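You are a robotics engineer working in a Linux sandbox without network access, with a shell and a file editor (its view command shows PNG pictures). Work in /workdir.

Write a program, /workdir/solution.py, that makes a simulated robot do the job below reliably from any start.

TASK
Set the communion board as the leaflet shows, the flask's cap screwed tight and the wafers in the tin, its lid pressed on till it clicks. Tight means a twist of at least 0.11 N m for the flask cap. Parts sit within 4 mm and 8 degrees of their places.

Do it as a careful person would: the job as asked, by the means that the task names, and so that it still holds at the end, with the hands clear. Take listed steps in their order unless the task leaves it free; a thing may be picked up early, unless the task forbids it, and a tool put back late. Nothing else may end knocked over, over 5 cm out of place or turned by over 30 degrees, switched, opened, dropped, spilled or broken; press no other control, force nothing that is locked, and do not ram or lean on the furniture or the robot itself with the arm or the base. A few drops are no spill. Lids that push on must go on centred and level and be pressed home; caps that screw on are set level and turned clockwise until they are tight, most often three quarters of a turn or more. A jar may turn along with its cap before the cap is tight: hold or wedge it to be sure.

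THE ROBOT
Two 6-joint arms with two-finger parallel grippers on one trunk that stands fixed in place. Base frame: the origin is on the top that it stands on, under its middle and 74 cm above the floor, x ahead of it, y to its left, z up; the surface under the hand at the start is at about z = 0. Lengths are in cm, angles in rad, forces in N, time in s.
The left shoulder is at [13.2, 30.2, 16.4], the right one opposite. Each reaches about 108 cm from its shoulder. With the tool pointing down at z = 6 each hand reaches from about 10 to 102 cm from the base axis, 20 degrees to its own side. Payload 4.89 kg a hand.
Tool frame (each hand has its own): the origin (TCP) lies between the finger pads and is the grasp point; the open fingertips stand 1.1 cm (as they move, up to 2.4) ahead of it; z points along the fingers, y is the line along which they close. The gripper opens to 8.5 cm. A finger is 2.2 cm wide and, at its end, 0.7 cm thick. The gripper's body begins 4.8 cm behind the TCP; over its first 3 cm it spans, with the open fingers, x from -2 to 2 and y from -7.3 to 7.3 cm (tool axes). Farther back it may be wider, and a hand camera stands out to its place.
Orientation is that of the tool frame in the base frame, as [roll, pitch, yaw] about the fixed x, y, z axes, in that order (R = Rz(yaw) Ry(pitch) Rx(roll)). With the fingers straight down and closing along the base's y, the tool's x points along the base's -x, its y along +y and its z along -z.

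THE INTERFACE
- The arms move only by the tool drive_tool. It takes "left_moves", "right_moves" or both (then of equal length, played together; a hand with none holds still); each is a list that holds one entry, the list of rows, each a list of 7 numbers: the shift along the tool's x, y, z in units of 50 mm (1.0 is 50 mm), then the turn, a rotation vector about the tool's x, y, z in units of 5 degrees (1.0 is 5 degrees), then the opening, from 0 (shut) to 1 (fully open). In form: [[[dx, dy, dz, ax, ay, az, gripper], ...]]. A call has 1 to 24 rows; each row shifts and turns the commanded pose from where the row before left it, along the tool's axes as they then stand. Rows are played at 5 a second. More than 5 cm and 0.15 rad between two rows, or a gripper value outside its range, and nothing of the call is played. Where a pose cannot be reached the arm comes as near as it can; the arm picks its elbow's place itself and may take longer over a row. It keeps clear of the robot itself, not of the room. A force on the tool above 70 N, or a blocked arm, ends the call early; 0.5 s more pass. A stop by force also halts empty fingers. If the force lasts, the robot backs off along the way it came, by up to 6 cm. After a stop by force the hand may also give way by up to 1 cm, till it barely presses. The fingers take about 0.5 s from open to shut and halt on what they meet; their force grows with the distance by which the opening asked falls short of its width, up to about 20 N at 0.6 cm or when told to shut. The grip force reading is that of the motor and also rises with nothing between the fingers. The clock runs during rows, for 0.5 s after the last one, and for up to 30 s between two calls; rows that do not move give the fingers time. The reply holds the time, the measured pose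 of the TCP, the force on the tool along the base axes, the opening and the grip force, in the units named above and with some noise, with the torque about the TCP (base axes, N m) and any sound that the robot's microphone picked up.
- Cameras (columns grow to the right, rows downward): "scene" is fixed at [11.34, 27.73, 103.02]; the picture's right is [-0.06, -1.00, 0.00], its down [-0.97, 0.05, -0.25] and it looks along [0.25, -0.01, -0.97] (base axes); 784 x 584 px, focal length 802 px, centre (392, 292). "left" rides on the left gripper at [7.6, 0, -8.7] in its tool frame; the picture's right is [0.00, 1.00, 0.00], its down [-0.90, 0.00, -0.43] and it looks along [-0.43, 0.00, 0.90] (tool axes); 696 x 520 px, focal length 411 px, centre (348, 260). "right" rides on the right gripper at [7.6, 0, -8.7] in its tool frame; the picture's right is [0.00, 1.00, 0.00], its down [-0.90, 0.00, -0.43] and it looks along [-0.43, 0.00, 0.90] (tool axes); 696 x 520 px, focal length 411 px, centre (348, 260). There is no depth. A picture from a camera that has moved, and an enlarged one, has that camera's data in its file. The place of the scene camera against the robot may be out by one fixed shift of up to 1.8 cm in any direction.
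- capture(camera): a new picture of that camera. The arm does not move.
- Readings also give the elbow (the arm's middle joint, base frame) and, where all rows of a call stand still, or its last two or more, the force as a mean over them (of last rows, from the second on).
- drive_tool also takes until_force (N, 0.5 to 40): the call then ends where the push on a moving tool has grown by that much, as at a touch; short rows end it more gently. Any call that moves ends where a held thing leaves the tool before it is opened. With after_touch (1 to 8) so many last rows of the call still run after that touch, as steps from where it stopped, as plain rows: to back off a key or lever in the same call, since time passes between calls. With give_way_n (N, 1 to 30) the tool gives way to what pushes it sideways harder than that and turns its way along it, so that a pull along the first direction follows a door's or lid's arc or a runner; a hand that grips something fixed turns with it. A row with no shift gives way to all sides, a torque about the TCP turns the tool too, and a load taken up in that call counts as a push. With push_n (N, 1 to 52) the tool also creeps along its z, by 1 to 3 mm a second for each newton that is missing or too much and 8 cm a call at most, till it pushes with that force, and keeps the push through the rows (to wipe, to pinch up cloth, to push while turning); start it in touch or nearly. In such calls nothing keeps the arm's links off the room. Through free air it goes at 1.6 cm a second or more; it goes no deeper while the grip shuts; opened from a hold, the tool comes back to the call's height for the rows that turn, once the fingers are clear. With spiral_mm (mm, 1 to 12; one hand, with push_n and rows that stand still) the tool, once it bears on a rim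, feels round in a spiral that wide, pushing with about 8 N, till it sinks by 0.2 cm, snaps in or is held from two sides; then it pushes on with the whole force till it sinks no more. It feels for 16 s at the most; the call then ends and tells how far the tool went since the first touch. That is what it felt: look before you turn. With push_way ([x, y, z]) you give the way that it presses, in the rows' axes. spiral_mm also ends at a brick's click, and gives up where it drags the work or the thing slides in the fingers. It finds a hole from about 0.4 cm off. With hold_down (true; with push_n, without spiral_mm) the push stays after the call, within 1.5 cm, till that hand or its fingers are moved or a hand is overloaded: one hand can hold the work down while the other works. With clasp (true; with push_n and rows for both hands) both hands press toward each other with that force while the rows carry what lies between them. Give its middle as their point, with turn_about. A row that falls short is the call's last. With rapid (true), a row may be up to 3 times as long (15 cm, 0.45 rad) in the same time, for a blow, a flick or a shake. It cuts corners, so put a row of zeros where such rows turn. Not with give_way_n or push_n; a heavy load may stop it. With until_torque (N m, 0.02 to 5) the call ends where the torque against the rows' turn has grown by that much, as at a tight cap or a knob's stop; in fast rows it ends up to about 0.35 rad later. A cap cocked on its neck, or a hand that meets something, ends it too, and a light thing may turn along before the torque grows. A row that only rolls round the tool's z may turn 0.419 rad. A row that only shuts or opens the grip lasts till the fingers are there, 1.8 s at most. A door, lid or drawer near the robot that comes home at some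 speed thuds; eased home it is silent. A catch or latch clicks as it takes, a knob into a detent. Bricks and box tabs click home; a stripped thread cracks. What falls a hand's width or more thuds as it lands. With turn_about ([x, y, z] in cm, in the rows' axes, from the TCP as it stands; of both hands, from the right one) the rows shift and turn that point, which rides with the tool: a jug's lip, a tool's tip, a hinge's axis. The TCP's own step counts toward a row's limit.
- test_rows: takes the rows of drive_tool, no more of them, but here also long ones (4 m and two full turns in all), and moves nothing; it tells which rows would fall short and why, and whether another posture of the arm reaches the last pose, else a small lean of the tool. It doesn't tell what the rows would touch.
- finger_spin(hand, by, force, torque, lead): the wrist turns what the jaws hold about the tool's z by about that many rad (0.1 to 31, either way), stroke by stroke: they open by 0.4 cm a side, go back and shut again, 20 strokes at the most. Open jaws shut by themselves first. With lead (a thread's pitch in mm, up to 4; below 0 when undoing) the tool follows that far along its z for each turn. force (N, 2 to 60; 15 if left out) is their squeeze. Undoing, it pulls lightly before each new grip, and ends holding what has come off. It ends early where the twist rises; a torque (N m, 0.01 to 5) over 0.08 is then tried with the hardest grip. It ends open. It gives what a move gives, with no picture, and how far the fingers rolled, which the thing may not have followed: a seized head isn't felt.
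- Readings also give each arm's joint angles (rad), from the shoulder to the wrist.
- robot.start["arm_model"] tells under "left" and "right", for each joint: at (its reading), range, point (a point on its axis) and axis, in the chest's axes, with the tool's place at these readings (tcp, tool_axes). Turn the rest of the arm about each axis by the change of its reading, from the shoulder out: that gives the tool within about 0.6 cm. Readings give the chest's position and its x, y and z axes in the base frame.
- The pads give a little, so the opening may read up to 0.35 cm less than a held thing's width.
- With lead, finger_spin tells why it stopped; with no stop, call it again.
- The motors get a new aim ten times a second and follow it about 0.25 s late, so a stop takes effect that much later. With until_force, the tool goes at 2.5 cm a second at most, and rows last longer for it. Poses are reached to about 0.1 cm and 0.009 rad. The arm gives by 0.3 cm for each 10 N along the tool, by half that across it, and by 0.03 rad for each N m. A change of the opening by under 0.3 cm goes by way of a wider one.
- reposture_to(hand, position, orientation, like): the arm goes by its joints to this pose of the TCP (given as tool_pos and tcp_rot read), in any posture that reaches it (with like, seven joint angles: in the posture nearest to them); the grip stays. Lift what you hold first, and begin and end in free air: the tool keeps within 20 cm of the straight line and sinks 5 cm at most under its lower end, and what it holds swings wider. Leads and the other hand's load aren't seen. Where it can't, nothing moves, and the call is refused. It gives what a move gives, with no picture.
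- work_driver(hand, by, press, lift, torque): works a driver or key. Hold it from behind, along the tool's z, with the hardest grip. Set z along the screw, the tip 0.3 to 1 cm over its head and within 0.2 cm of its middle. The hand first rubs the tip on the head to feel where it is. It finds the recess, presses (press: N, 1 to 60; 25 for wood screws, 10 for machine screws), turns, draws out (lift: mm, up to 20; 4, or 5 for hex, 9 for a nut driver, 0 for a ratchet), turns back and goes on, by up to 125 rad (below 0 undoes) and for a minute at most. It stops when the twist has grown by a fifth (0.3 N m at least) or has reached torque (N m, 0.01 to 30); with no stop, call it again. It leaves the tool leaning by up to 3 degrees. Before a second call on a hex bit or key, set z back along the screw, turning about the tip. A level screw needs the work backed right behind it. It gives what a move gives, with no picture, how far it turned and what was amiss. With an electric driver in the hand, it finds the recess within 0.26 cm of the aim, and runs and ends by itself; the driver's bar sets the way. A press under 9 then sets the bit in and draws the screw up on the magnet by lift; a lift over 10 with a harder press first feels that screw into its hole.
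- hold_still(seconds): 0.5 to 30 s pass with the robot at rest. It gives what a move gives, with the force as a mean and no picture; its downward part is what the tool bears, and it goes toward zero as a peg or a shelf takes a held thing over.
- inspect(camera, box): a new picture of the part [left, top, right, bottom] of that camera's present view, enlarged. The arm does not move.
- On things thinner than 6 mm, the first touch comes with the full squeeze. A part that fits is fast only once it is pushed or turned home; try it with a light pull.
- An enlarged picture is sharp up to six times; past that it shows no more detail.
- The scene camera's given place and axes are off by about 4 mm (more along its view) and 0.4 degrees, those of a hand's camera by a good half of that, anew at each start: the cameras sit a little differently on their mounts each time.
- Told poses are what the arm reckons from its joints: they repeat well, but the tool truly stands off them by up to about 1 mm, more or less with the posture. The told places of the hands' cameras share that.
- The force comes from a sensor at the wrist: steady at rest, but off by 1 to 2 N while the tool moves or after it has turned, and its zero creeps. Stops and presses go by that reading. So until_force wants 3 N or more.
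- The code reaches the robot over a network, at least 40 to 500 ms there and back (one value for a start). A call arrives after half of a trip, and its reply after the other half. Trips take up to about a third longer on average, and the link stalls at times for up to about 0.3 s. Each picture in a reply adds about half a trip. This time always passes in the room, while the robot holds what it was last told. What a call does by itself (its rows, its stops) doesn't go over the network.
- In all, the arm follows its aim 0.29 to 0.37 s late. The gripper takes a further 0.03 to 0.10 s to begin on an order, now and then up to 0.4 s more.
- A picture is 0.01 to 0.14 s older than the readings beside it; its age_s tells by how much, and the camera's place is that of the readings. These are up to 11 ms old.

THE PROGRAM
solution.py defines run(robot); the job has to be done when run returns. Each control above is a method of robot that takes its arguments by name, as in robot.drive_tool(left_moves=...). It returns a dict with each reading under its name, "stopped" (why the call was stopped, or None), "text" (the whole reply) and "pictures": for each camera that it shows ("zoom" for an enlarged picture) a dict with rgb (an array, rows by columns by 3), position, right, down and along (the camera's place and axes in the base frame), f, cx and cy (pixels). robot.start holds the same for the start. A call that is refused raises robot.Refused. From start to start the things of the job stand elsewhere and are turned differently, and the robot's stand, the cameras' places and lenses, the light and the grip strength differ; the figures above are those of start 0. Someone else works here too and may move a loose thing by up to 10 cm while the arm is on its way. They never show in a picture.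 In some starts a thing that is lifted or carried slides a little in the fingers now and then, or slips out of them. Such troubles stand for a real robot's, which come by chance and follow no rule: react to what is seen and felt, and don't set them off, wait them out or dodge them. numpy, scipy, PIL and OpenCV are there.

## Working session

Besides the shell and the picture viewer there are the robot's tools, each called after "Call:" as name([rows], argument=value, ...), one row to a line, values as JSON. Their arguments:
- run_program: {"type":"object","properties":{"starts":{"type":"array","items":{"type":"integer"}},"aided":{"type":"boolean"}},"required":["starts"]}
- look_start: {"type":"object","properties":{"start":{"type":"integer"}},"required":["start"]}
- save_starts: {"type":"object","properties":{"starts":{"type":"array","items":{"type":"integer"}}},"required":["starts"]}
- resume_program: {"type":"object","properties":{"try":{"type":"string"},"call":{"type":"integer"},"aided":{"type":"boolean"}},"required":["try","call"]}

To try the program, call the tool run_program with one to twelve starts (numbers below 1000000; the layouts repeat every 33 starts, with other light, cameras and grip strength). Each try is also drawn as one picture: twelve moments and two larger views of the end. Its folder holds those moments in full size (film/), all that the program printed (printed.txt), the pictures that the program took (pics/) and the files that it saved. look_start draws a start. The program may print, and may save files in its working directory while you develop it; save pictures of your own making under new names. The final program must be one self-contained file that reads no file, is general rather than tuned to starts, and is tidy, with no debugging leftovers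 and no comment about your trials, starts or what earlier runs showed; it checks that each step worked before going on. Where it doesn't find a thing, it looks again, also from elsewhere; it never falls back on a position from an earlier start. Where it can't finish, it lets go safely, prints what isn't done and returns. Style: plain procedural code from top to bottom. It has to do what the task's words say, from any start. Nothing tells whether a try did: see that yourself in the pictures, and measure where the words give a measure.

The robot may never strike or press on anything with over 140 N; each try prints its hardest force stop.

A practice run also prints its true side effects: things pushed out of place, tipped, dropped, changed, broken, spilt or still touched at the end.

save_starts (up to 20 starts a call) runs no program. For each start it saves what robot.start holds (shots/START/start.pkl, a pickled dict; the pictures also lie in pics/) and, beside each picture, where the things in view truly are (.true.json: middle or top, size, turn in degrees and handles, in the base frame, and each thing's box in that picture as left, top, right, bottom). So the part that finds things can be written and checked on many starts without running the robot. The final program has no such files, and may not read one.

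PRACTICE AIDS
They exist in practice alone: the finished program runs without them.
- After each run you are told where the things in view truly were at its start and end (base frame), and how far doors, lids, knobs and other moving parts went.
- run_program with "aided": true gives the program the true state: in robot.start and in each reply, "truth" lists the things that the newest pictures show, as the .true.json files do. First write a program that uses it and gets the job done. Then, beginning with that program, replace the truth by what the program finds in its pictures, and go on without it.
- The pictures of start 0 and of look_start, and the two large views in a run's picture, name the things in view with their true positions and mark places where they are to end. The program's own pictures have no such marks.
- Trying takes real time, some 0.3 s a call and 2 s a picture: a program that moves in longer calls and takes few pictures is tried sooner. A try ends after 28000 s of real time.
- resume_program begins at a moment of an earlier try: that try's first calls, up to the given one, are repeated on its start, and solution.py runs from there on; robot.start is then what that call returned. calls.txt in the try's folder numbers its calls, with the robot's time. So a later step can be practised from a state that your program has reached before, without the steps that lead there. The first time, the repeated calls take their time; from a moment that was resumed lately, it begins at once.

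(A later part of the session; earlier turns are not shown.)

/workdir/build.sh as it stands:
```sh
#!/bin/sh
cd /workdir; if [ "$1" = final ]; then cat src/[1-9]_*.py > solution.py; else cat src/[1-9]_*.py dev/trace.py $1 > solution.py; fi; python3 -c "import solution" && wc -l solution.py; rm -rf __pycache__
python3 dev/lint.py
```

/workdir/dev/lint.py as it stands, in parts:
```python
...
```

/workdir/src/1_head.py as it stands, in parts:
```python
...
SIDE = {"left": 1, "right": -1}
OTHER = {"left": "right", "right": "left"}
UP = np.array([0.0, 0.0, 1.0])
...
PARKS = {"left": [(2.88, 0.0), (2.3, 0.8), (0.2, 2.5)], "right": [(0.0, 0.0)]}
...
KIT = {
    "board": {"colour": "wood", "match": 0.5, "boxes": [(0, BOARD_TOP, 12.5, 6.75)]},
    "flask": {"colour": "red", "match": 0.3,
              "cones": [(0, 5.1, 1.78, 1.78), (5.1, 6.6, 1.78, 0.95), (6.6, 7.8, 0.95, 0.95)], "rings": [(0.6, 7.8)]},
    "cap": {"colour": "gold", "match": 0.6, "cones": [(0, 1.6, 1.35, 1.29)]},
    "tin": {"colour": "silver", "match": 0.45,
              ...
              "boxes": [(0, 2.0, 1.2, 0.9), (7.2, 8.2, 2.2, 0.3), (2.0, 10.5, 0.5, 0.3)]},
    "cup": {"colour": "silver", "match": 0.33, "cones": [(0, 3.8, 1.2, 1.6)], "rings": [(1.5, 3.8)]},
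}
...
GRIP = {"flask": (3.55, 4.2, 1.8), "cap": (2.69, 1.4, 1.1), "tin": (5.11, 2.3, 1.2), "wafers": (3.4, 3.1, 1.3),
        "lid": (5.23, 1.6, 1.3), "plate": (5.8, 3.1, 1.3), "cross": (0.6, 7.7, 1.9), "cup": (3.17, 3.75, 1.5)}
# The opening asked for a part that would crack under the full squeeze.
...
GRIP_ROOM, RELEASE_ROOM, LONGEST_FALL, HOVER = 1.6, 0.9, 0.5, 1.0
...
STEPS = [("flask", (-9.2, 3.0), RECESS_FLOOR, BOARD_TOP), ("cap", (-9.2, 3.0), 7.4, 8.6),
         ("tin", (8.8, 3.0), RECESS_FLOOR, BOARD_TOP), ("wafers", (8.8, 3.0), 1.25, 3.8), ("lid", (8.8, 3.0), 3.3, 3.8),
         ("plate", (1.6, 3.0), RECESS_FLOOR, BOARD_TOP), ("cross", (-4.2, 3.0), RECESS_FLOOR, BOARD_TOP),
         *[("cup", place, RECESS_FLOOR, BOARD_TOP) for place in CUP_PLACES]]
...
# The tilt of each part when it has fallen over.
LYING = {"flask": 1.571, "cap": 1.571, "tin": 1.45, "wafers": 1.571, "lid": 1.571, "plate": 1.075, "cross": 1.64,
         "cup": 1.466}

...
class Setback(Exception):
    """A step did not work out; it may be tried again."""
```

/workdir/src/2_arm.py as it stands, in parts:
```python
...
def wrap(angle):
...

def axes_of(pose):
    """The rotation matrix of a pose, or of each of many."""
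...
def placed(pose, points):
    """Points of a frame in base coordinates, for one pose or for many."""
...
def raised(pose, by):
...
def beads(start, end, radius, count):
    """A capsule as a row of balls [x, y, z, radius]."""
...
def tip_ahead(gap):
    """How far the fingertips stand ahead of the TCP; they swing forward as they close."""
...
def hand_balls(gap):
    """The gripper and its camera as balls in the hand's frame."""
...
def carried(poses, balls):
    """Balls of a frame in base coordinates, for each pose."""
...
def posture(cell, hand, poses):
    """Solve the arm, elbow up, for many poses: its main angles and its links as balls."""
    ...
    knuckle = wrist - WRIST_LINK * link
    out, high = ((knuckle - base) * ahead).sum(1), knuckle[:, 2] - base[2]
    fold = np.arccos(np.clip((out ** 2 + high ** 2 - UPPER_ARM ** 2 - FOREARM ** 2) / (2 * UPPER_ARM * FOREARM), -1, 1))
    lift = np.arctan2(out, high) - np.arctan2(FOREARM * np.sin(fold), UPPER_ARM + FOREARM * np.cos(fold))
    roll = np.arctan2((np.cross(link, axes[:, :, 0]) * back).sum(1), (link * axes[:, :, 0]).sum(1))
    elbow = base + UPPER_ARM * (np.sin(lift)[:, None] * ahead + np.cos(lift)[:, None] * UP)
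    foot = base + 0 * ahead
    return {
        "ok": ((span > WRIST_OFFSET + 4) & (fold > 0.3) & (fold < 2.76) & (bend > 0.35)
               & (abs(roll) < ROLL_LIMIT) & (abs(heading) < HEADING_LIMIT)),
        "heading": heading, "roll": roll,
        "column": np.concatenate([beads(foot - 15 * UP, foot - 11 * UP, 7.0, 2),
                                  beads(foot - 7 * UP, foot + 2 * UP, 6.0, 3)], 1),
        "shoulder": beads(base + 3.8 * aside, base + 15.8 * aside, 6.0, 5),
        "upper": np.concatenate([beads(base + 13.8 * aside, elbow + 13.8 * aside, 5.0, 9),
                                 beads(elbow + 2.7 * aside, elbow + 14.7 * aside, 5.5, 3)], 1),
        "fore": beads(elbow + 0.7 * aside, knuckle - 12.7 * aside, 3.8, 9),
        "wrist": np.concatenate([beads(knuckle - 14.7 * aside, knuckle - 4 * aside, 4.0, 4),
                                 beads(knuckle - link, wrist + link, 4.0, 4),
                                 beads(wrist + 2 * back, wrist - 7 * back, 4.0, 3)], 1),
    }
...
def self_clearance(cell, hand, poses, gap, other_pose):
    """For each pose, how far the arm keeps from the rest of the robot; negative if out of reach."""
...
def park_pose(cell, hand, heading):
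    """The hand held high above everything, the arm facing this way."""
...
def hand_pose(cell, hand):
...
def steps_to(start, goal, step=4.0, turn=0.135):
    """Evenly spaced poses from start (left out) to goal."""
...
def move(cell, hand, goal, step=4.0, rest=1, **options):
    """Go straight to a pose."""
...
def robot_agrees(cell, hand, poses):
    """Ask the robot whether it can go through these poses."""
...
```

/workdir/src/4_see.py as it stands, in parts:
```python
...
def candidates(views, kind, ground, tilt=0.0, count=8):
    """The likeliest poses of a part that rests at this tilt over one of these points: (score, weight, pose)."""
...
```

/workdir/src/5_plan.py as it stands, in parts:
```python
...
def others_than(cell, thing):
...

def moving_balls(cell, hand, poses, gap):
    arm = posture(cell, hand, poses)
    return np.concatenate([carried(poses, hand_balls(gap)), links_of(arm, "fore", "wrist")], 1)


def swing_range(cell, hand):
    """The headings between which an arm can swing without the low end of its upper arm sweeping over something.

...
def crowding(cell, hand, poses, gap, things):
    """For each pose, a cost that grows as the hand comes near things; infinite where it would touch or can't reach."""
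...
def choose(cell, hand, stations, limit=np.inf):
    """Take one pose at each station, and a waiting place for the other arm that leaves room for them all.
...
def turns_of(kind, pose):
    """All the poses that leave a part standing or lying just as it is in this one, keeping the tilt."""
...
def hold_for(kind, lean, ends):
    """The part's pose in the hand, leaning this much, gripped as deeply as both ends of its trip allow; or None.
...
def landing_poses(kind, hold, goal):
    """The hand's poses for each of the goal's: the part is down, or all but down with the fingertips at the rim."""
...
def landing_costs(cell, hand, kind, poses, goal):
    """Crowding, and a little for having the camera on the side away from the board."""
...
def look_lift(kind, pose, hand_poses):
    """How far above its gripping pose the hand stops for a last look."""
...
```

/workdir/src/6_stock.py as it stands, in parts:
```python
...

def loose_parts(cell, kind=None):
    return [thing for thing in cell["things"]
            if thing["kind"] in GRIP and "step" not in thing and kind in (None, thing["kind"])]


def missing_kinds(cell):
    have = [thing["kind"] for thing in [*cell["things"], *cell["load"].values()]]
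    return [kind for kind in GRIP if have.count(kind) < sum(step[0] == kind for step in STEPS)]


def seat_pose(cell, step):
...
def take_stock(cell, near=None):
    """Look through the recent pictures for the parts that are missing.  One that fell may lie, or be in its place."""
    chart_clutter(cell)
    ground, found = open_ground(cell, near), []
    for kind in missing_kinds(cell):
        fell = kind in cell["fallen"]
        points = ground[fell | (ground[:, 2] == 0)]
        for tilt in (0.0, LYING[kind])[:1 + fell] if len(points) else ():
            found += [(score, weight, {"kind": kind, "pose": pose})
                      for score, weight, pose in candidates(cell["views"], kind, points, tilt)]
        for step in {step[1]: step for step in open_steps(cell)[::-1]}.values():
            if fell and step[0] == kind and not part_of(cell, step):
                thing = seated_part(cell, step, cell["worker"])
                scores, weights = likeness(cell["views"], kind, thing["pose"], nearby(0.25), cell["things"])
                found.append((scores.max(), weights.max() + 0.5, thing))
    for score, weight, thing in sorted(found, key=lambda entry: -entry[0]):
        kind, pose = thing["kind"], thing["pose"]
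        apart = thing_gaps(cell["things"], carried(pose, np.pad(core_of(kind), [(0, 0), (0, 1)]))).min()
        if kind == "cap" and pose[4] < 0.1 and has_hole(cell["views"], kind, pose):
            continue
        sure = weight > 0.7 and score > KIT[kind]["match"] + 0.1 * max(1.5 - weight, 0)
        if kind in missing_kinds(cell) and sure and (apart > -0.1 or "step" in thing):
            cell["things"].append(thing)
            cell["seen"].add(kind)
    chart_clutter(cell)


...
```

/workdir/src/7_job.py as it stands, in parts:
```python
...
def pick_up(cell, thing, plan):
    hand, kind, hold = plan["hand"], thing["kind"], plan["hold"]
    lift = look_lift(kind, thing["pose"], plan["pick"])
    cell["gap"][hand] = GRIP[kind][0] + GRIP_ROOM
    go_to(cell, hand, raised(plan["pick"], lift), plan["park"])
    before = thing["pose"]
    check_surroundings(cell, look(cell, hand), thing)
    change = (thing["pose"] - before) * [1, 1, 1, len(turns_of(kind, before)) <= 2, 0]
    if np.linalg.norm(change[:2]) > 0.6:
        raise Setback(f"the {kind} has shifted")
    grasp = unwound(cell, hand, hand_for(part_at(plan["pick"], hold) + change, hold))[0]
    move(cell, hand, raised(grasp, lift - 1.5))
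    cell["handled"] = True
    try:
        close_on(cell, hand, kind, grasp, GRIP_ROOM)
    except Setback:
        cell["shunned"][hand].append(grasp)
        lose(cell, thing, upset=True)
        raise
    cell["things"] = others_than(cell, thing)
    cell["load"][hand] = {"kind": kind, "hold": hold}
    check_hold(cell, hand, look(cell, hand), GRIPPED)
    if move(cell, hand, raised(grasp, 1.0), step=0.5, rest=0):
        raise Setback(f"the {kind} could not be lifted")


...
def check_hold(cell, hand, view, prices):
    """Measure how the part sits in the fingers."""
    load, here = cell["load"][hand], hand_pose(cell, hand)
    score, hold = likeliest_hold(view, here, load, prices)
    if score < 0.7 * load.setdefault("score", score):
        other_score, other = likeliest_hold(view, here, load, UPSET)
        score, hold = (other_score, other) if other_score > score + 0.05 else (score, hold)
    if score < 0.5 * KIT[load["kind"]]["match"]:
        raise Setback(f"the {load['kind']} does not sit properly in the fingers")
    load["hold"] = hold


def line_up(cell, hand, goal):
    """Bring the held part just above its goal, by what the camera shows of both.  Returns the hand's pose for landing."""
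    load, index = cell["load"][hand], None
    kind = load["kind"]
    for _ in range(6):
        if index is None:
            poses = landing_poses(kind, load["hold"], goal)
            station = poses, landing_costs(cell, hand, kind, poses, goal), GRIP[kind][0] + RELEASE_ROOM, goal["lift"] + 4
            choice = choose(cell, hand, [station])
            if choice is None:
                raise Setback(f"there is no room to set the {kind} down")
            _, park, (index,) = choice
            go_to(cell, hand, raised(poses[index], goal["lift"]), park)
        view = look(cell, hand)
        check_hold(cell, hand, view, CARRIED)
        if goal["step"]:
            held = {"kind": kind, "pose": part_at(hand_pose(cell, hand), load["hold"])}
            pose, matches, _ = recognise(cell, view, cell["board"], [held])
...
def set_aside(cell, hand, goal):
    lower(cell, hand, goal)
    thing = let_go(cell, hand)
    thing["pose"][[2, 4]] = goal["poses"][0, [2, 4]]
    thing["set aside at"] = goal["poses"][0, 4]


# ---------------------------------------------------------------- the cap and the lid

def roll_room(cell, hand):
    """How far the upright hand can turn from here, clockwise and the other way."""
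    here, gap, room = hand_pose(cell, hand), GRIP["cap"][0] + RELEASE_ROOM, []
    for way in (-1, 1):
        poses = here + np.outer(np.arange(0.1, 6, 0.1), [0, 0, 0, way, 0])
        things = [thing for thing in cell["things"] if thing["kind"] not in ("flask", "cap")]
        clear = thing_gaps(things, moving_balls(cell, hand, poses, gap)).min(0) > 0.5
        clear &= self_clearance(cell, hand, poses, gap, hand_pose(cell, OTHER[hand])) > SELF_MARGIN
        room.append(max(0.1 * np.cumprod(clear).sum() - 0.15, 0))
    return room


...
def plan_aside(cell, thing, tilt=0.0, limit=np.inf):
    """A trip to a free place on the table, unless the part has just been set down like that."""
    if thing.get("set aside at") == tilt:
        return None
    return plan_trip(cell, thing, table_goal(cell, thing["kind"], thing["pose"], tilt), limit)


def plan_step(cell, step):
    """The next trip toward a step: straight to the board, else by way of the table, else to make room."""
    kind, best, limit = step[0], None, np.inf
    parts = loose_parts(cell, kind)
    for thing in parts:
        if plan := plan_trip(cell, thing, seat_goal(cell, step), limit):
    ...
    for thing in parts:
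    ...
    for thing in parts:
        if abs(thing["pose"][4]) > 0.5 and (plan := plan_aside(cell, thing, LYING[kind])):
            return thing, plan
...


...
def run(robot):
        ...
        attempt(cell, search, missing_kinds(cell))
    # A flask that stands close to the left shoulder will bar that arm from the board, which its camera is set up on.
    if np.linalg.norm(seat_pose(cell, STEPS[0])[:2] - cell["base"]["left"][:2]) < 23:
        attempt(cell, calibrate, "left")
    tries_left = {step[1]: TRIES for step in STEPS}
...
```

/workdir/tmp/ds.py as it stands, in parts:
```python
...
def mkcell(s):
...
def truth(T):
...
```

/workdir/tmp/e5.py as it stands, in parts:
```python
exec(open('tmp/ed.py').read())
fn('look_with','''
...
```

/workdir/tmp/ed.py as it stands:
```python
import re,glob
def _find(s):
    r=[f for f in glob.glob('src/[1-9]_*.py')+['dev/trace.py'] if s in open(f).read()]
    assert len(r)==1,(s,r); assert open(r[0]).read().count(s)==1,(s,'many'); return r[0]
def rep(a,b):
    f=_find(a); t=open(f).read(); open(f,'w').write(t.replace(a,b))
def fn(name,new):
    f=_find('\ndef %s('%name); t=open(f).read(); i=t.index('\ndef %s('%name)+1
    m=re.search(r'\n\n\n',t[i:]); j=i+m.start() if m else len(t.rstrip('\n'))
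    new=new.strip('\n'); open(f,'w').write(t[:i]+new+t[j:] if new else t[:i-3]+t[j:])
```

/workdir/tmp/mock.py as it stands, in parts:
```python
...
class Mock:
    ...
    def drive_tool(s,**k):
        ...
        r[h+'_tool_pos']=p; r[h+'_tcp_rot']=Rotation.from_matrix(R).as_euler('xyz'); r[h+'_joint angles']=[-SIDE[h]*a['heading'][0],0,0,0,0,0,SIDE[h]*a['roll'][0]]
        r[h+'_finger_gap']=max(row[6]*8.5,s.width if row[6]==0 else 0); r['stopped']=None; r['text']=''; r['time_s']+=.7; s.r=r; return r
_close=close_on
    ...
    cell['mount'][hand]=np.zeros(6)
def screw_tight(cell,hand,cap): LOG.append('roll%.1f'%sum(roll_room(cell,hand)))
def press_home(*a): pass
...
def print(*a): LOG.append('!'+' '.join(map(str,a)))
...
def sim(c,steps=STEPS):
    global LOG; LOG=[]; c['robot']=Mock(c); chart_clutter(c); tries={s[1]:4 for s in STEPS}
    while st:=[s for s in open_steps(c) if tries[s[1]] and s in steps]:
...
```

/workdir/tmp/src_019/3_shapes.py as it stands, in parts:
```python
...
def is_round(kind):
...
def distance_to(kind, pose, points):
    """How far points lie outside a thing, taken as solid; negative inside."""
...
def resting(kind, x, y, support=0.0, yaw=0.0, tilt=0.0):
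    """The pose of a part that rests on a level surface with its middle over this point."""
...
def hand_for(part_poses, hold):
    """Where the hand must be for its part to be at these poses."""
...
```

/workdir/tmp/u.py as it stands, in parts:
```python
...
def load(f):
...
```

```bash
cd /workdir && cat > tmp/q.py <<'E'
exec(open('tmp/ds.py').read())
T=pickle.load(open('tmp/allt.pkl','rb')); o=[]; near=[]
for s in T:
    t=truth(T[s]); b=[x for x in t if x['kind']=='board']; c=mkcell(s); c['board']=b[0]
    seat=seat_pose(c,STEPS[1]); r=[]
    for h in SIDE:
        P=hand_for(turns_of('cap',seat),hold_for('cap',0,[]))
        r.append(int((self_clearance(c,h,P,3.6,park_pose(c,OTHER[h],PARKS[OTHER[h]][0][0]))>3).sum()))
    o.append((round(float(np.linalg.norm(seat[:2]-[6,42]))),s,*r))
    near+=[(round(float(np.linalg.norm(x['pose'][:2]-[6,42])),1),s,x['kind']) for x in t]
    near+=[(round(float(np.linalg.norm(x['pose'][:2])),1),s,x['kind'],'trunk') for x in t]
print(sorted(o)); print(sorted(near)[:22])
E
python3 tmp/q.py;  grep -v "cand" runs/025_start3/log.txt | awk '/do_step \(.plate/{f=1} /do_step \(.cup/{f=0} f' | grep -v "see cup\|see cap\|see flask"| cut -c1-160; grep -v "cand\| see" runs/025_start7/log.txt | awk '/do_step \(.plate/{f=1} /do_step \(.cross/{f=0} f' | cut -c1-160
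```

```text
[(18, 31, 0, 20), (20, 8, 6, 23), (21, 16, 17, 23), (26, 26, 22, 23), (27, 7, 23, 23), (28, 29, 23, 22), (29, 9, 22, 22), (29, 17, 22, 23), (29, 21, 23, 22), (30, 6, 23, 23), (30, 15, 21, 22), (31, 5, 23, 22), (31, 10, 23, 23), (32, 2, 23, 23), (32, 4, 22, 22), (32, 13, 23, 22), (32, 23, 23, 22), (33, 0, 22, 23), (33, 1, 22, 23), (33, 20, 22, 23), (33, 22, 22, 22), (33, 27, 22, 23), (34, 24, 23, 22), (35, 25, 23, 22), (36, 32, 22, 23), (38, 3, 23, 22), (41, 18, 22, 23), (42, 14, 23, 23), (42, 30, 23, 23), (44, 12, 23, 23), (46, 11, 23, 22), (47, 19, 23, 23), (47, 28, 23, 23)]
[(11.5, 14, 'cap'), (11.9, 3, 'flask'), (11.9, 12, 'wafers'), (12.4, 29, 'cup'), (12.5, 7, 'tin'), (12.6, 10, 'cup'), (13.0, 11, 'plate'), (13.3, 15, 'cup'), (13.3, 15, 'wafers'), (13.3, 21, 'cross'), (13.3, 26, 'lid'), (13.6, 20, 'lid'), (13.7, 17, 'cap'), (14.0, 5, 'lid'), (14.2, 12, 'tin'), (14.3, 2, 'lid'), (14.4, 1, 'lid'), (14.4, 4, 'tin'), (14.5, 32, 'lid'), (14.7, 24, 'tin'), (14.9, 8, 'tin'), (15.8, 19, 'lid')]
[187 334] == do_step ('plate', (1.6, 3.0), 0.8, 2.4)
[187 334] plan 1.3s plate[51.82 52.77  0.   -0.01 -0.  ] right cost 11.5 pick [51.51 52.46  3.54  0.78 -0.79] park 2.88 ASIDE
[190 340]   see plate [ 0.21  0.06  0.   -0.  ] 0.73/2.2 
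[192 342]     r {'until_force': 6} [51.67, 52.59, 4.04] F [-0.5, -0.5, 0.0] Tz 0.01 g 7.39   
[197 350] !! SETBACK the plate does not sit properly in the fingers
[202 358]   hold C plate [-0.25  0.1  -0.18  0.    0.  ] 0.44 gap 5.68
[206 362]   hold C plate [-0.07  0.    0.    0.    0.  ] 0.68 gap 5.68
[209 366]   landing [30.22 33.72  3.89  1.96 -0.79]
[210 366]     r {'until_force': 4} [30.21, 33.74, 3.94] F [-0.6, -0.4, -0.6] Tz -0.07 g 5.68 touch  
[215 377]   see board [ 0.03 -0.03 -0.01 -0.  ] 0.82/1.5 
[215 377]   see lid [-0.07 -0.07 -0.   -0.  ] 0.85/1.4 
[215 377] == do_step ('plate', (1.6, 3.0), 0.8, 2.4)
[215 377] plan 0.1s plate[29.98 34.03  0.    1.96  0.  ] right cost 1.9 pick [29.98 34.03  3.72  7.46  0.  ] park 2.88 
[218 381]   see plate [ 0.01 -0.07  0.   -0.01] 0.79/2.2 
[218 381]   see board [-0.03  0.02 -0.   -0.  ] 0.00/0.0 NO
[220 383]     r {'until_force': 6} [29.96, 33.94, 3.63] F [-0.4, -0.1, 0.6] Tz 0.0 g 7.39   
[225 390]   hold G plate [ 0.    0.05 -0.    0.    0.  ] 0.78 gap 5.68
[230 398]   hold C plate [0.05 0.05 0.05 0.   0.  ] 0.73 gap 5.68
[230 398]   see board [-0.02  0.03  0.01 -0.  ] 0.66/0.6 
[232 401]   landing [19.39 16.82  4.52  1.45  0.  ]
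[233 401]     r {'until_force': 4} [19.39, 16.81, 4.57] F [0.2, 0.5, 0.3] Tz -0.01 g 5.68 touch  
[236 408]   see plate [ 0.03  0.02  0.   -0.01] 0.81/1.5 
[236 408] == do_step ('cross', (-4.2, 3.0), 0.8, 2.4)
[236 408] plan 0.0s cross[45.27 18.01 -0.    2.8   0.  ] right cost 0.6 pick [45.27 18.01  8.25  5.94  0.  ] park 2.88 
[239 414]   see cross [ 0.03 -0.01  0.   -0.01] 0.00/2.2 NO
[239 414]   see board [0. 0. 0. 0.] 0.00/0.0 NO
[239 414] !! SETBACK the cross is not where it was
[239 414] == do_step ('cross', (-4.2, 3.0), 0.8, 2.4)
[243 420] stock 0.8s 2 views missing ['cross']
[247 428] stock 3.2s 3 views cross[46.77 18.02  2.76  4.97  1.64] missing []
[247 428] plan 1.8s cross[46.77 18.02  2.76  4.97  1.64] right cost 17.0 pick [48.59 11.    2.97  4.97 -0.52] park 2.88 ASIDE
[251 445]   see cross [-0.2   0.08  0.    0.02] 0.73/1.1 
[253 446]     r {'until_force': 6} [48.42, 11.09, 2.9] F [0.2, -0.4, -0.3] Tz -0.02 g 2.2   
[258 455]   hold G cross [-0.22 -0.05  0.13  0.    0.  ] 0.42 gap 0.61
[265 466]   hold C cross [-0.49  0.1  -0.64  0.    0.  ] 0.52 gap 0.61
[269 470]   hold C cross [0. 0. 0. 0. 0.] 0.51 gap 0.61
[272 474]   landing [30.05 36.37  3.77  1.57 -0.52]
[273 474]     r {'until_force': 4} [30.0, 36.39, 3.53] F [-0.3, 0.0, -0.2] Tz -0.01 g 0.61   
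[275 480] plan 0.7s cross[29.99 28.78  2.76  1.58  1.64] right cost 5.8 pick [29.95 36.66  2.95  4.72 -0.26] park 2.88 ASIDE
[279 489]   see cross [-0.02  0.21 -0.    0.  ] 0.62/2.2 
[281 491]     r {'until_force': 6} [29.97, 36.83, 2.98] F [-0.4, -0.2, 0.0] Tz 0.01 g 2.2   
[286 499]   hold G cross [-0.58 -0.1   0.15  0.    0.  ] 0.48 gap 0.61
[292 509]   hold C cross [-0.15  0.   -0.28  0.    0.  ] 0.53 gap 0.61
[296 513]   hold C cross [-0.1   0.    0.02  0.    0.  ] 0.52 gap 0.61
[299 517]   landing [ 8.95 15.71  7.04 -0.39  1.38]
[300 517]     r {'until_force': 4} [8.95, 15.81, 7.46] F [0.1, 0.4, 0.6] Tz 0.05 g 0.61 touch  
[302 523] plan 0.0s cross[ 8.   16.09  0.   -0.39  0.  ] right cost 0.9 pick [ 8.   16.09  8.25 -0.39  0.  ] park 2.88 
[305 527]   see cross [-0.82  0.34 -0.   -0.  ] 0.66/2.2 
[305 527]   see board [ 0.09 -0.03 -0.01 -0.01] 0.65/0.3 
[305 527] !! SETBACK the cross has shifted
[308 533]   see board [-0.01 -0.03  0.01  0.  ] 0.82/1.4 
[308 533]   see lid [-0.07 -0.03 -0.   -0.  ] 0.85/1.4 
[308 533]   see plate [ 0.03 -0.01  0.   -0.  ] 0.89/1.4 
[308 533] == do_step ('cross', (-4.2, 3.0), 0.8, 2.4)
[308 533] plan 0.0s cross[ 7.18 16.43 -0.   -0.39  0.  ] right cost 0.9 pick [ 7.18 16.43  8.25  2.75  0.  ] park 2.88 
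[311 539]   see cross [-0.45  0.2  -0.    0.  ] 0.74/2.2 
[311 539]   see board [-0.05  0.03  0.   -0.  ] 0.24/0.0 NO
[313 541]     r {'until_force': 6} [6.73, 16.71, 8.27] F [-0.2, 0.2, -0.3] Tz 0.0 g 2.17   
[318 549]   hold G cross [0.   0.05 0.   0.   0.  ] 0.80 gap 0.61
[323 556]   hold C cross [-0.1   0.05  0.    0.    0.  ] 0.81 gap 0.61
[323 556]   see board [ 0.    0.03  0.02 -0.  ] 0.78/0.9 
[326 560]   landing [18.7  11.21  9.06  1.45 -0.  ]
[327 560]     r {'until_force': 4} [18.72, 11.23, 9.09] F [-0.3, 0.3, 0.8] Tz 0.0 g 0.61 touch  
[330 568]   see cross [-0.04 -0.06  0.    0.  ] 0.69/1.4 
[265 451] == do_step ('plate', (1.6, 3.0), 0.8, 2.4)
[265 451] plan 0.4s plate[33.94 58.76  0.   -0.01  0.  ] left cost 6.3 pick [33.98 58.6   3.7   4.97  0.26] park 0.00 
[281 485] calib left [ 0.08 -0.02 -0.02] [0.16 0.06 0.  ] [25.49 18.9  -0.01  4.69 -0.  ]
[281 485] plan 0.4s plate[33.94 58.76  0.   -0.01  0.  ] left cost 3.1 pick [33.98 58.6   3.7   4.97  0.26] park 0.00 
[286 494]     l {'until_force': 6} [33.76, 58.57, 3.68] F [-0.2, 0.5, -0.8] Tz -0.01 g 7.44   
[288 498]   hold G plate [ 0.05 -0.05  0.01  0.    0.  ] 0.60 gap 5.68
[292 500]     l {} [38.31, 46.56, 8.56] F [0.2, 0.7, -1.1] Tz 0.0 g 0.0 the held thing left the tool  
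[292 503] !! SETBACK the plate slipped out of the fingers
[297 511] == do_step ('plate', (1.6, 3.0), 0.8, 2.4)
[300 516] stock 3.9s 2 views plate[40.42 52.66  0.   -0.01 -0.  ] missing []
[300 516] plan 0.3s plate[40.42 52.66  0.   -0.01 -0.  ] left cost 2.9 pick [40.42 52.66  3.72  0.77  0.  ] park 0.00 
[305 526]     l {'until_force': 6} [40.45, 52.61, 3.74] F [-0.1, 0.2, -0.8] Tz 0.0 g 7.44   
[310 533]   hold G plate [-0.05  0.1   0.    0.    0.  ] 0.68 gap 5.76
[316 545]   hold C plate [-0.1   0.   -0.05  0.    0.  ] 0.59 gap 5.76
[319 550]   landing [28.43 17.04  4.55 -1.07  0.  ]
[320 550]     l {'until_force': 4} [28.45, 17.08, 5.98] F [0.8, -0.7, 0.3] Tz -0.01 g 5.76 touch  
[324 555]   hold B plate [-0.15 -0.1   0.    0.    0.  ] 0.66 gap 5.76
[329 559]   hold C plate [-0.    0.   -0.05  0.    0.  ] 0.68 gap 5.76
[332 563]   landing [28.53 16.95  4.52 -1.33  0.  ]
[333 563]     l {'until_force': 4} [28.53, 16.99, 4.5] F [-1.3, -1.2, 0.7] Tz -0.01 g 5.76 touch  
```

```bash
cd /workdir && cat > tmp/when.py <<'E'
import pickle,sys,numpy as np
np.set_printoptions(precision=2,suppress=True)
P=pickle.load(open(f'runs/{sys.argv[1]}/data.pkl','rb')); last=None; n=0
for p in P:
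    t=[(x['centre'],x['tilt']) for x in p['truth'] or [] if sys.argv[2] in x['name']]
    if t:
        if t!=last: print('(last same',n,')',p['call'],p['by'],t)
        last=t; n=p['call']
E
python3 tmp/when.py 025_start3 cross; grep "^\[\(18[0-9]\|19[0-9]\|20[0-9]\) " runs/025_start3/log.txt | grep -v " see" | cut -c1-170
```

```text
(last same 0 ) 7 survey [([45.3, 18.0, 5.3], 0)]
(last same 190 ) 197 pick_up [([45.2, 17.8, 5.3], 2)]
(last same 197 ) 202 line_up [([48.1, 12.8, 1.9], 82)]
(last same 251 ) 258 pick_up [([48.0, 12.8, 1.9], 82)]
(last same 258 ) 265 line_up [([29.8, 34.4, 3.1], 82)]
(last same 265 ) 269 line_up [([30.0, 34.6, 3.8], 82)]
(last same 269 ) 279 pick_up [([30.0, 34.7, 1.9], 82)]
(last same 286 ) 292 line_up [([7.6, 16.1, 6.4], 12)]
(last same 292 ) 296 line_up [([7.9, 16.1, 6.3], 11)]
(last same 296 ) 305 pick_up [([6.8, 16.6, 5.3], 0)]
(last same 318 ) 323 line_up [([18.7, 11.0, 8.6], 0)]
(last same 323 ) 330 make_trip [([18.6, 11.0, 6.1], 0)]
[184 326]     r {'until_force': 4} [20.18, 24.03, 7.56] F [-0.1, -0.5, 1.5] Tz 0.02 g 2.53 touch  
[185 328]     r {'push_n': 25} [20.24, 24.07, 7.36] F [-1.6, -4.1, 25.3] Tz 0.01 g 2.6  snap 
[186 330]     r {} [20.17, 23.96, 7.62] F [0.0, -0.6, -0.1] Tz 0.0 g 2.43 the held thing left the tool  
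[187 334] == do_step ('plate', (1.6, 3.0), 0.8, 2.4)
[187 334] plan 1.3s plate[51.82 52.77  0.   -0.01 -0.  ] right cost 11.5 pick [51.51 52.46  3.54  0.78 -0.79] park 2.88 ASIDE
[192 342]     r {'until_force': 6} [51.67, 52.59, 4.04] F [-0.5, -0.5, 0.0] Tz 0.01 g 7.39   
[197 350] !! SETBACK the plate does not sit properly in the fingers
[202 358]   hold C plate [-0.25  0.1  -0.18  0.    0.  ] 0.44 gap 5.68
[206 362]   hold C plate [-0.07  0.    0.    0.    0.  ] 0.68 gap 5.68
[209 366]   landing [30.22 33.72  3.89  1.96 -0.79]
```

```bash
cd /workdir && cat > tmp/q.py <<'E'
exec(open('tmp/ds.py').read())
P=pickle.load(open('runs/025_start3/data.pkl','rb')); p=[p for p in P if p['call']==197][0]; c=p['cell']
h=hand_pose(c,'right'); arm=posture(c,'right',h[None]); print(h,c['reading']['right_joint angles'],c['reading']['right_elbow'])
cr=[t for t in c['things'] if t['kind']=='cross']
for n in ('upper','fore','wrist'):
    print(n); print(np.c_[arm[n][0],distance_to('cross',cr[0]['pose'],arm[n][0][:,:3])-arm[n][0][:,3]].round(1)[-11:])
E
python3 tmp/q.py; ls runs/025_start3/film
```

```text
[51.67  52.56   3.92   0.777 -0.792] [1.035, 1.463, 0.0, 0.291, 2.529, 1.752, 0.185] [27.0, -5.31, 20.99]
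upper
[[ -3.2 -30.4  17.    5.   62.9]
 [ -0.5 -25.9  17.5   5.   57.8]
 [  2.2 -21.3  18.1   5.   52.9]
 [  4.9 -16.8  18.7   5.   48. ]
 [  7.6 -12.2  19.2   5.   43.2]
 [ 10.3  -7.7  19.8   5.   38.5]
 [ 13.   -3.2  20.4   5.   34. ]
 [ 15.7   1.4  21.    5.   29.7]
 [ 25.3  -4.3  21.    5.5  25.8]
 [ 20.1  -1.2  21.    5.5  27.3]
 [ 14.9   1.8  21.    5.5  29.6]]
fore
[[27.  -5.3 21.   3.8 27.2]
 [29.4 -1.2 20.1  3.8 22.4]
 [31.9  3.  19.2  3.8 17.7]
 [34.4  7.1 18.3  3.8 13. ]
 [36.8 11.3 17.4  3.8  8.6]
 [39.3 15.4 16.6  3.8  4.7]
 [41.7 19.6 15.7  3.8  2.4]
 [44.2 23.7 14.8  3.8  3. ]
 [46.7 27.9 13.9  3.8  6.4]]
wrist
[[48.4 26.8 13.9  4.   5.7]
 [45.3 28.7 13.9  4.   6.8]
 [42.2 30.5 13.9  4.   8.8]
 [39.2 32.3 13.9  4.  11. ]
 [35.4 33.7 13.2  4.  13.4]
 [36.8 36.2 16.   4.  15.9]
 [38.3 38.6 18.8  4.  18.8]
 [39.8 41.1 21.6  4.  21.7]
 [38.4 39.5 22.3  4.  21. ]
 [40.7 41.7 19.2  4.  21.2]
 [42.9 44.  16.   4.  22.1]]
00_0s.png
01_25s.png
02_48s.png
03_94s.png
04_132s.png
05_172s.png
06_232s.png
07_290s.png
08_365s.png
09_476s.png
10_589s.png
11_704s.png
```

```bash
cd /workdir && cat > tmp/e.py <<'E'
exec(open('tmp/ed.py').read())
fn('moving_balls','''
def moving_balls(cell, hand, poses, gap):
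    """The hand and the arm's outer links, these with an allowance for their housings."""
    arm = posture(cell, hand, poses)
    links = [(arm["upper"][:, 4:], 2.5), (arm["fore"], 3.5), (arm["wrist"], 1.3)]
    return np.concatenate([carried(poses, hand_balls(gap)), *[balls + [0, 0, 0, more] for balls, more in links]], 1)
''')
rep('(fold > 0.3)','(fold > 0.42)')
rep('beads(foot - 15 * UP, foot - 11 * UP, 7.0, 2)','beads(foot - 15 * UP, foot - 10.5 * UP, 7.2, 3)')
rep('beads(foot - 7 * UP, foot + 2 * UP, 6.0, 3)','beads(foot - 7 * UP, foot + 2 * UP, 6.2, 4)')
fn('hold_for','''
def hold_for(kind, lean, ends, shift=0.0):
    """The part's pose in the hand, leaning this much, gripped as deeply as both ends of its trip allow; or None.

    Each end is (the part's tilt there, how far above its lowest point the fingertips must stay).
    With a shift the part is held near a corner of the pads, which gets them into tighter places.
    """
    width, height, bite = GRIP[kind]
    bite = min(bite, 0.8) if shift else bite
    for tilt, clear in ends:
        above, slant = resting(kind, 0, 0, tilt=tilt)[2] + height * np.cos(tilt) - clear, np.sin(tilt - lean)
        bite = min(bite, (above - 1.1 * abs(slant) + shift * slant) / max(np.cos(tilt - lean), 0.1))
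    if bite < (0.45 if is_round(kind) else 0.0):
        return None
    return np.array([shift - height * np.sin(lean), 0, bite - tip_ahead(width) - height * np.cos(lean), 0, lean])
''')
fn('plan_trip','''
def bars_left_arm(cell):
    """Whether the flask's place is so near the left shoulder that this arm cannot swing past once it is set."""
    return np.linalg.norm(seat_pose(cell, STEPS[0])[:2] - cell["base"]["left"][:2]) < 23


def plan_trip(cell, thing, goal, limit=np.inf):
    """The cheapest way to grip a part and land it at the goal, or None."""
    kind, pose, best = thing["kind"], thing["pose"], None
    width, landing = GRIP[kind][0], goal["poses"][0, 4]
    hands = ["right"] if goal["step"] and bars_left_arm(cell) else [cell["worker"], OTHER[cell["worker"]]]
    stances = [turns_of(kind, pose)]
    if len(stances[0]) == 1:
        stances.append((pose * [1, 1, 1, 1, -1] + [0, 0, 0, np.pi, 0])[None])
    clear = max(0.3, goal["ledge"] - goal["poses"][0, 2] + 0.2 - LONGEST_FALL)
    for shift, notch, hand, stance in product((0, 0.55, -0.55), (0, 1, -1, 2, -2, 3, -3, 4, 5, 6), hands, stances):
        lean = wrap(stance[0, 4] - notch * np.pi / 12)
        tilts = wrap(np.array([stance[0, 4], landing]) - lean)
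        price = (np.where(tilts > 0, 2, -3) * tilts).sum() + 8 * abs(shift)
        price += 1.5 * (hand != cell["worker"]) + (hand not in cell["mount"])
        hold = hold_for(kind, lean, [(stance[0, 4], 0.3), (landing, clear)], shift)
        if price >= limit or hold is None or not goal["tilts"][0] <= tilts[1] <= goal["tilts"][1]:
            continue
        picks, puts = hand_for(stance, hold), landing_poses(kind, hold, goal)
        picks[:, 4], puts[:, 4] = tilts
        stations = [(picks, crowding(cell, hand, picks, width + GRIP_ROOM, others_than(cell, thing)),
                     width + GRIP_ROOM, look_lift(kind, pose, picks))]
        if not choose(cell, hand, stations, limit - price):
            continue
        if choice := choose(cell, hand, [*stations, landing_station(cell, hand, kind, puts, goal)], limit - price):
            limit = price + choice[0]
            best = {"cost": limit, "hand": hand, "park": choice[1], "pick": picks[choice[2][0]],
                    "hold": hold, "goal": goal}
    return best
''')
fn('landing_costs','''
def landing_station(cell, hand, kind, poses, goal):
    """Landing poses cost their crowding, and a little for having the camera on the side away from the board."""
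    gap, camera = GRIP[kind][0] + RELEASE_ROOM, placed(poses, [[-7.6, 0, 8.7]])[:, 0, :2]
    outside = np.linalg.norm(camera - cell["board"]["pose"][:2], axis=1)
    costs = crowding(cell, hand, poses, gap, cell["things"]) + goal["costs"] + 0.04 * (outside - outside.min())
    return poses, costs, gap, goal["lift"] + 4
''')
rep('''            station = poses, landing_costs(cell, hand, kind, poses, goal), GRIP[kind][0] + RELEASE_ROOM, goal["lift"] + 4
            choice = choose(cell, hand, [station])
''','''            choice = choose(cell, hand, [landing_station(cell, hand, kind, poses, goal)])
''')
rep('''    # A flask that stands close to the left shoulder will bar that arm from the board, which its camera is set up on.
    if np.linalg.norm(seat_pose(cell, STEPS[0])[:2] - cell["base"]["left"][:2]) < 23:
''','''    if bars_left_arm(cell):
''')
rep('''    move(cell, hand, raised(grasp, lift - 1.5))
    cell["handled"] = True''','''    if not robot_agrees(cell, hand, steps_to(hand_pose(cell, hand), grasp, 1.0)):
        cell["shunned"][hand].append(grasp)
        raise Setback(f"the {hand} hand cannot get down to the {kind}")
    move(cell, hand, raised(grasp, lift - 1.5))
    cell["handled"] = True''')
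rep('''    cell["load"][hand] = {"kind": kind, "hold": hold}
''','''    short = (grasp - hand_pose(cell, hand))[:3] @ axes_of(grasp)
    cell["load"][hand] = {"kind": kind, "hold": hold + [short[0], 0, short[2], 0, 0]}
''')
rep('''    if score < 0.7 * load.setdefault("score", score):''','''    if score < 0.7 * max(load.setdefault("score", score), KIT[load["kind"]]["match"]):''')
# flat cross
rep('''    "cup": {"colour"''','''    # The cross with its frame a quarter turn round, which can tilt till it lies on its face.
    "flat cross": {"colour": "gold", "match": 0.4,
                   "boxes": [(0, 2.0, 0.9, 1.2), (7.2, 8.2, 0.3, 2.2), (2.0, 10.5, 0.3, 0.5)]},
    "cup": {"colour"''')
rep('''"cross": (0.6, 7.7, 1.9), "cup": (3.17, 3.75, 1.5)}''','''"cross": (0.6, 7.7, 1.9), "flat cross": (4.4, 7.7, 0.5),
        "cup": (3.17, 3.75, 1.5)}''')
rep('''"cross": 1.64,
         "cup": 1.466}''','''"cross": 1.433,
         "flat cross": 1.641, "cup": 1.466}''')
rep('''def loose_parts(cell, kind=None):''','''def loose_parts(cell, kind=""):''')
rep('''kind in (None, thing["kind"])]''','''thing["kind"].endswith(kind)]''')
rep('''have = [thing["kind"] for''','''have = [thing["kind"].split()[-1] for''')
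rep('''        for tilt in (0.0, LYING[kind])[:1 + fell] if len(points) else ():
            found += [(score, weight, {"kind": kind, "pose": pose})
                      for score, weight, pose in candidates(cell["views"], kind, points, tilt)]''','''        ways = [(kind, 0.0)] + [(shape, tilt) for shape, tilt in LYING.items() if fell and shape.endswith(kind)]
        for shape, tilt in ways if len(points) else ():
            found += [(score, weight, {"kind": shape, "pose": pose})
                      for score, weight, pose in candidates(cell["views"], shape, points, tilt)]''')
rep('plan_aside(cell, thing, LYING[kind])','plan_aside(cell, thing, LYING[thing["kind"]])')
E
python3 tmp/e.py; ./build.sh; sed -i "s/r\[h+'_finger_gap'\]=max(row\[6\]\*8.5,s.width if row\[6\]==0 else 0)/r[h+'_finger_gap']=max(row[6]*8.5,s.width if row[6]==0 or abs(row[6]*8.5-3.1)<1e-6 else 0)/; s/def screw_tight(cell,hand,cap): LOG/def screw_tight(cell,hand,cap): cap['pose'][2]=7.4; LOG/; s/tries={s\[1\]:4 for s in STEPS}/tries={s[1]:4 for s in STEPS}; bars_left_arm(c) and attempt(c,calibrate,'left')/" tmp/mock.py
(python3 tmp/mock.py 0 1 2 3 4 & python3 tmp/mock.py 5 6 7 8 9 10; wait)
```

```text
1726 solution.py
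unused: set() lines 1668 long [418, 850, 858, 1366]
3 [] 14s fla:r12 cap:l6 cap:l3 roll5.5 tin:l3 waf:l4 lid:l5A lid:l7 pla:l4 cro:l0 cup:l1 cup:l1 cup:l1 cup:l4
4 [] 21s fla:l4 fla:l1 cap:l3A cap:r4@1.2 roll5.5 tin:r5@1.2 waf:l6 lid:l2 pla:l2 cro:l2 cup:l2 cup:l2 cup:l2 cup:l3
5 [] 24s fla:r3 cap:r4 roll5.5 tin:l8 tin:l5 waf:l4 lid:r9 pla:l7 cro:l1 cup:l2 cup:l2 cup:l1 cup:l2
6 [] 13s fla:l4 fla:l1 cap:l1 roll5.5 tin:l3 waf:l2 lid:l2 pla:l2 cro:l1 cup:l2 cup:l2 cup:l1 cup:l5
7 [] 23s fla:l5 fla:l3 cap:r4 roll5.5 tin:l13 waf:l3 lid:l5A lid:r5 pla:l7 cro:l2 cup:l4 cup:l2 cup:l2 cup:l2
8 [] 49s fla:r8 cap:r5 roll5.5 tin:r4 waf:l7A waf:r7 lid:l5A lid:r9 pla:l7A pla:r7 cro:r12 cup:r3 cup:r4 cup:l6A cup:r6 cup:l8A cup:r7
9 [] 13s fla:l4 fla:l1 cap:l4A cap:l1 roll5.5 tin:l4 waf:l2 lid:r5 pla:l5 cro:l1 cup:l2 cup:l1 cup:l1 cup:l1
10 [] 17s fla:l4 fla:l2 cap:l1 roll5.5 tin:l3 waf:l8 lid:l2 pla:l2 cro:l6 cup:l2 cup:l2 cup:l3 cup:l9
```

```bash
cd /workdir && cat > tmp/e.py <<'E'
exec(open('tmp/ed.py').read())
rep('''    thing["set aside at"] = goal["poses"][0, 4]
''','''    thing["set aside at"] = goal["poses"][0, 4]
    if thing["kind"] == "flat cross" and thing["pose"][4] == 0:
        thing.update(kind="cross", pose=thing["pose"] + [0, 0, 0, np.pi / 2, 0])
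''')
E
python3 tmp/e.py; ./build.sh
```

```text
1728 solution.py
unused: set() lines 1670 long [418, 850, 858, 1366]
```

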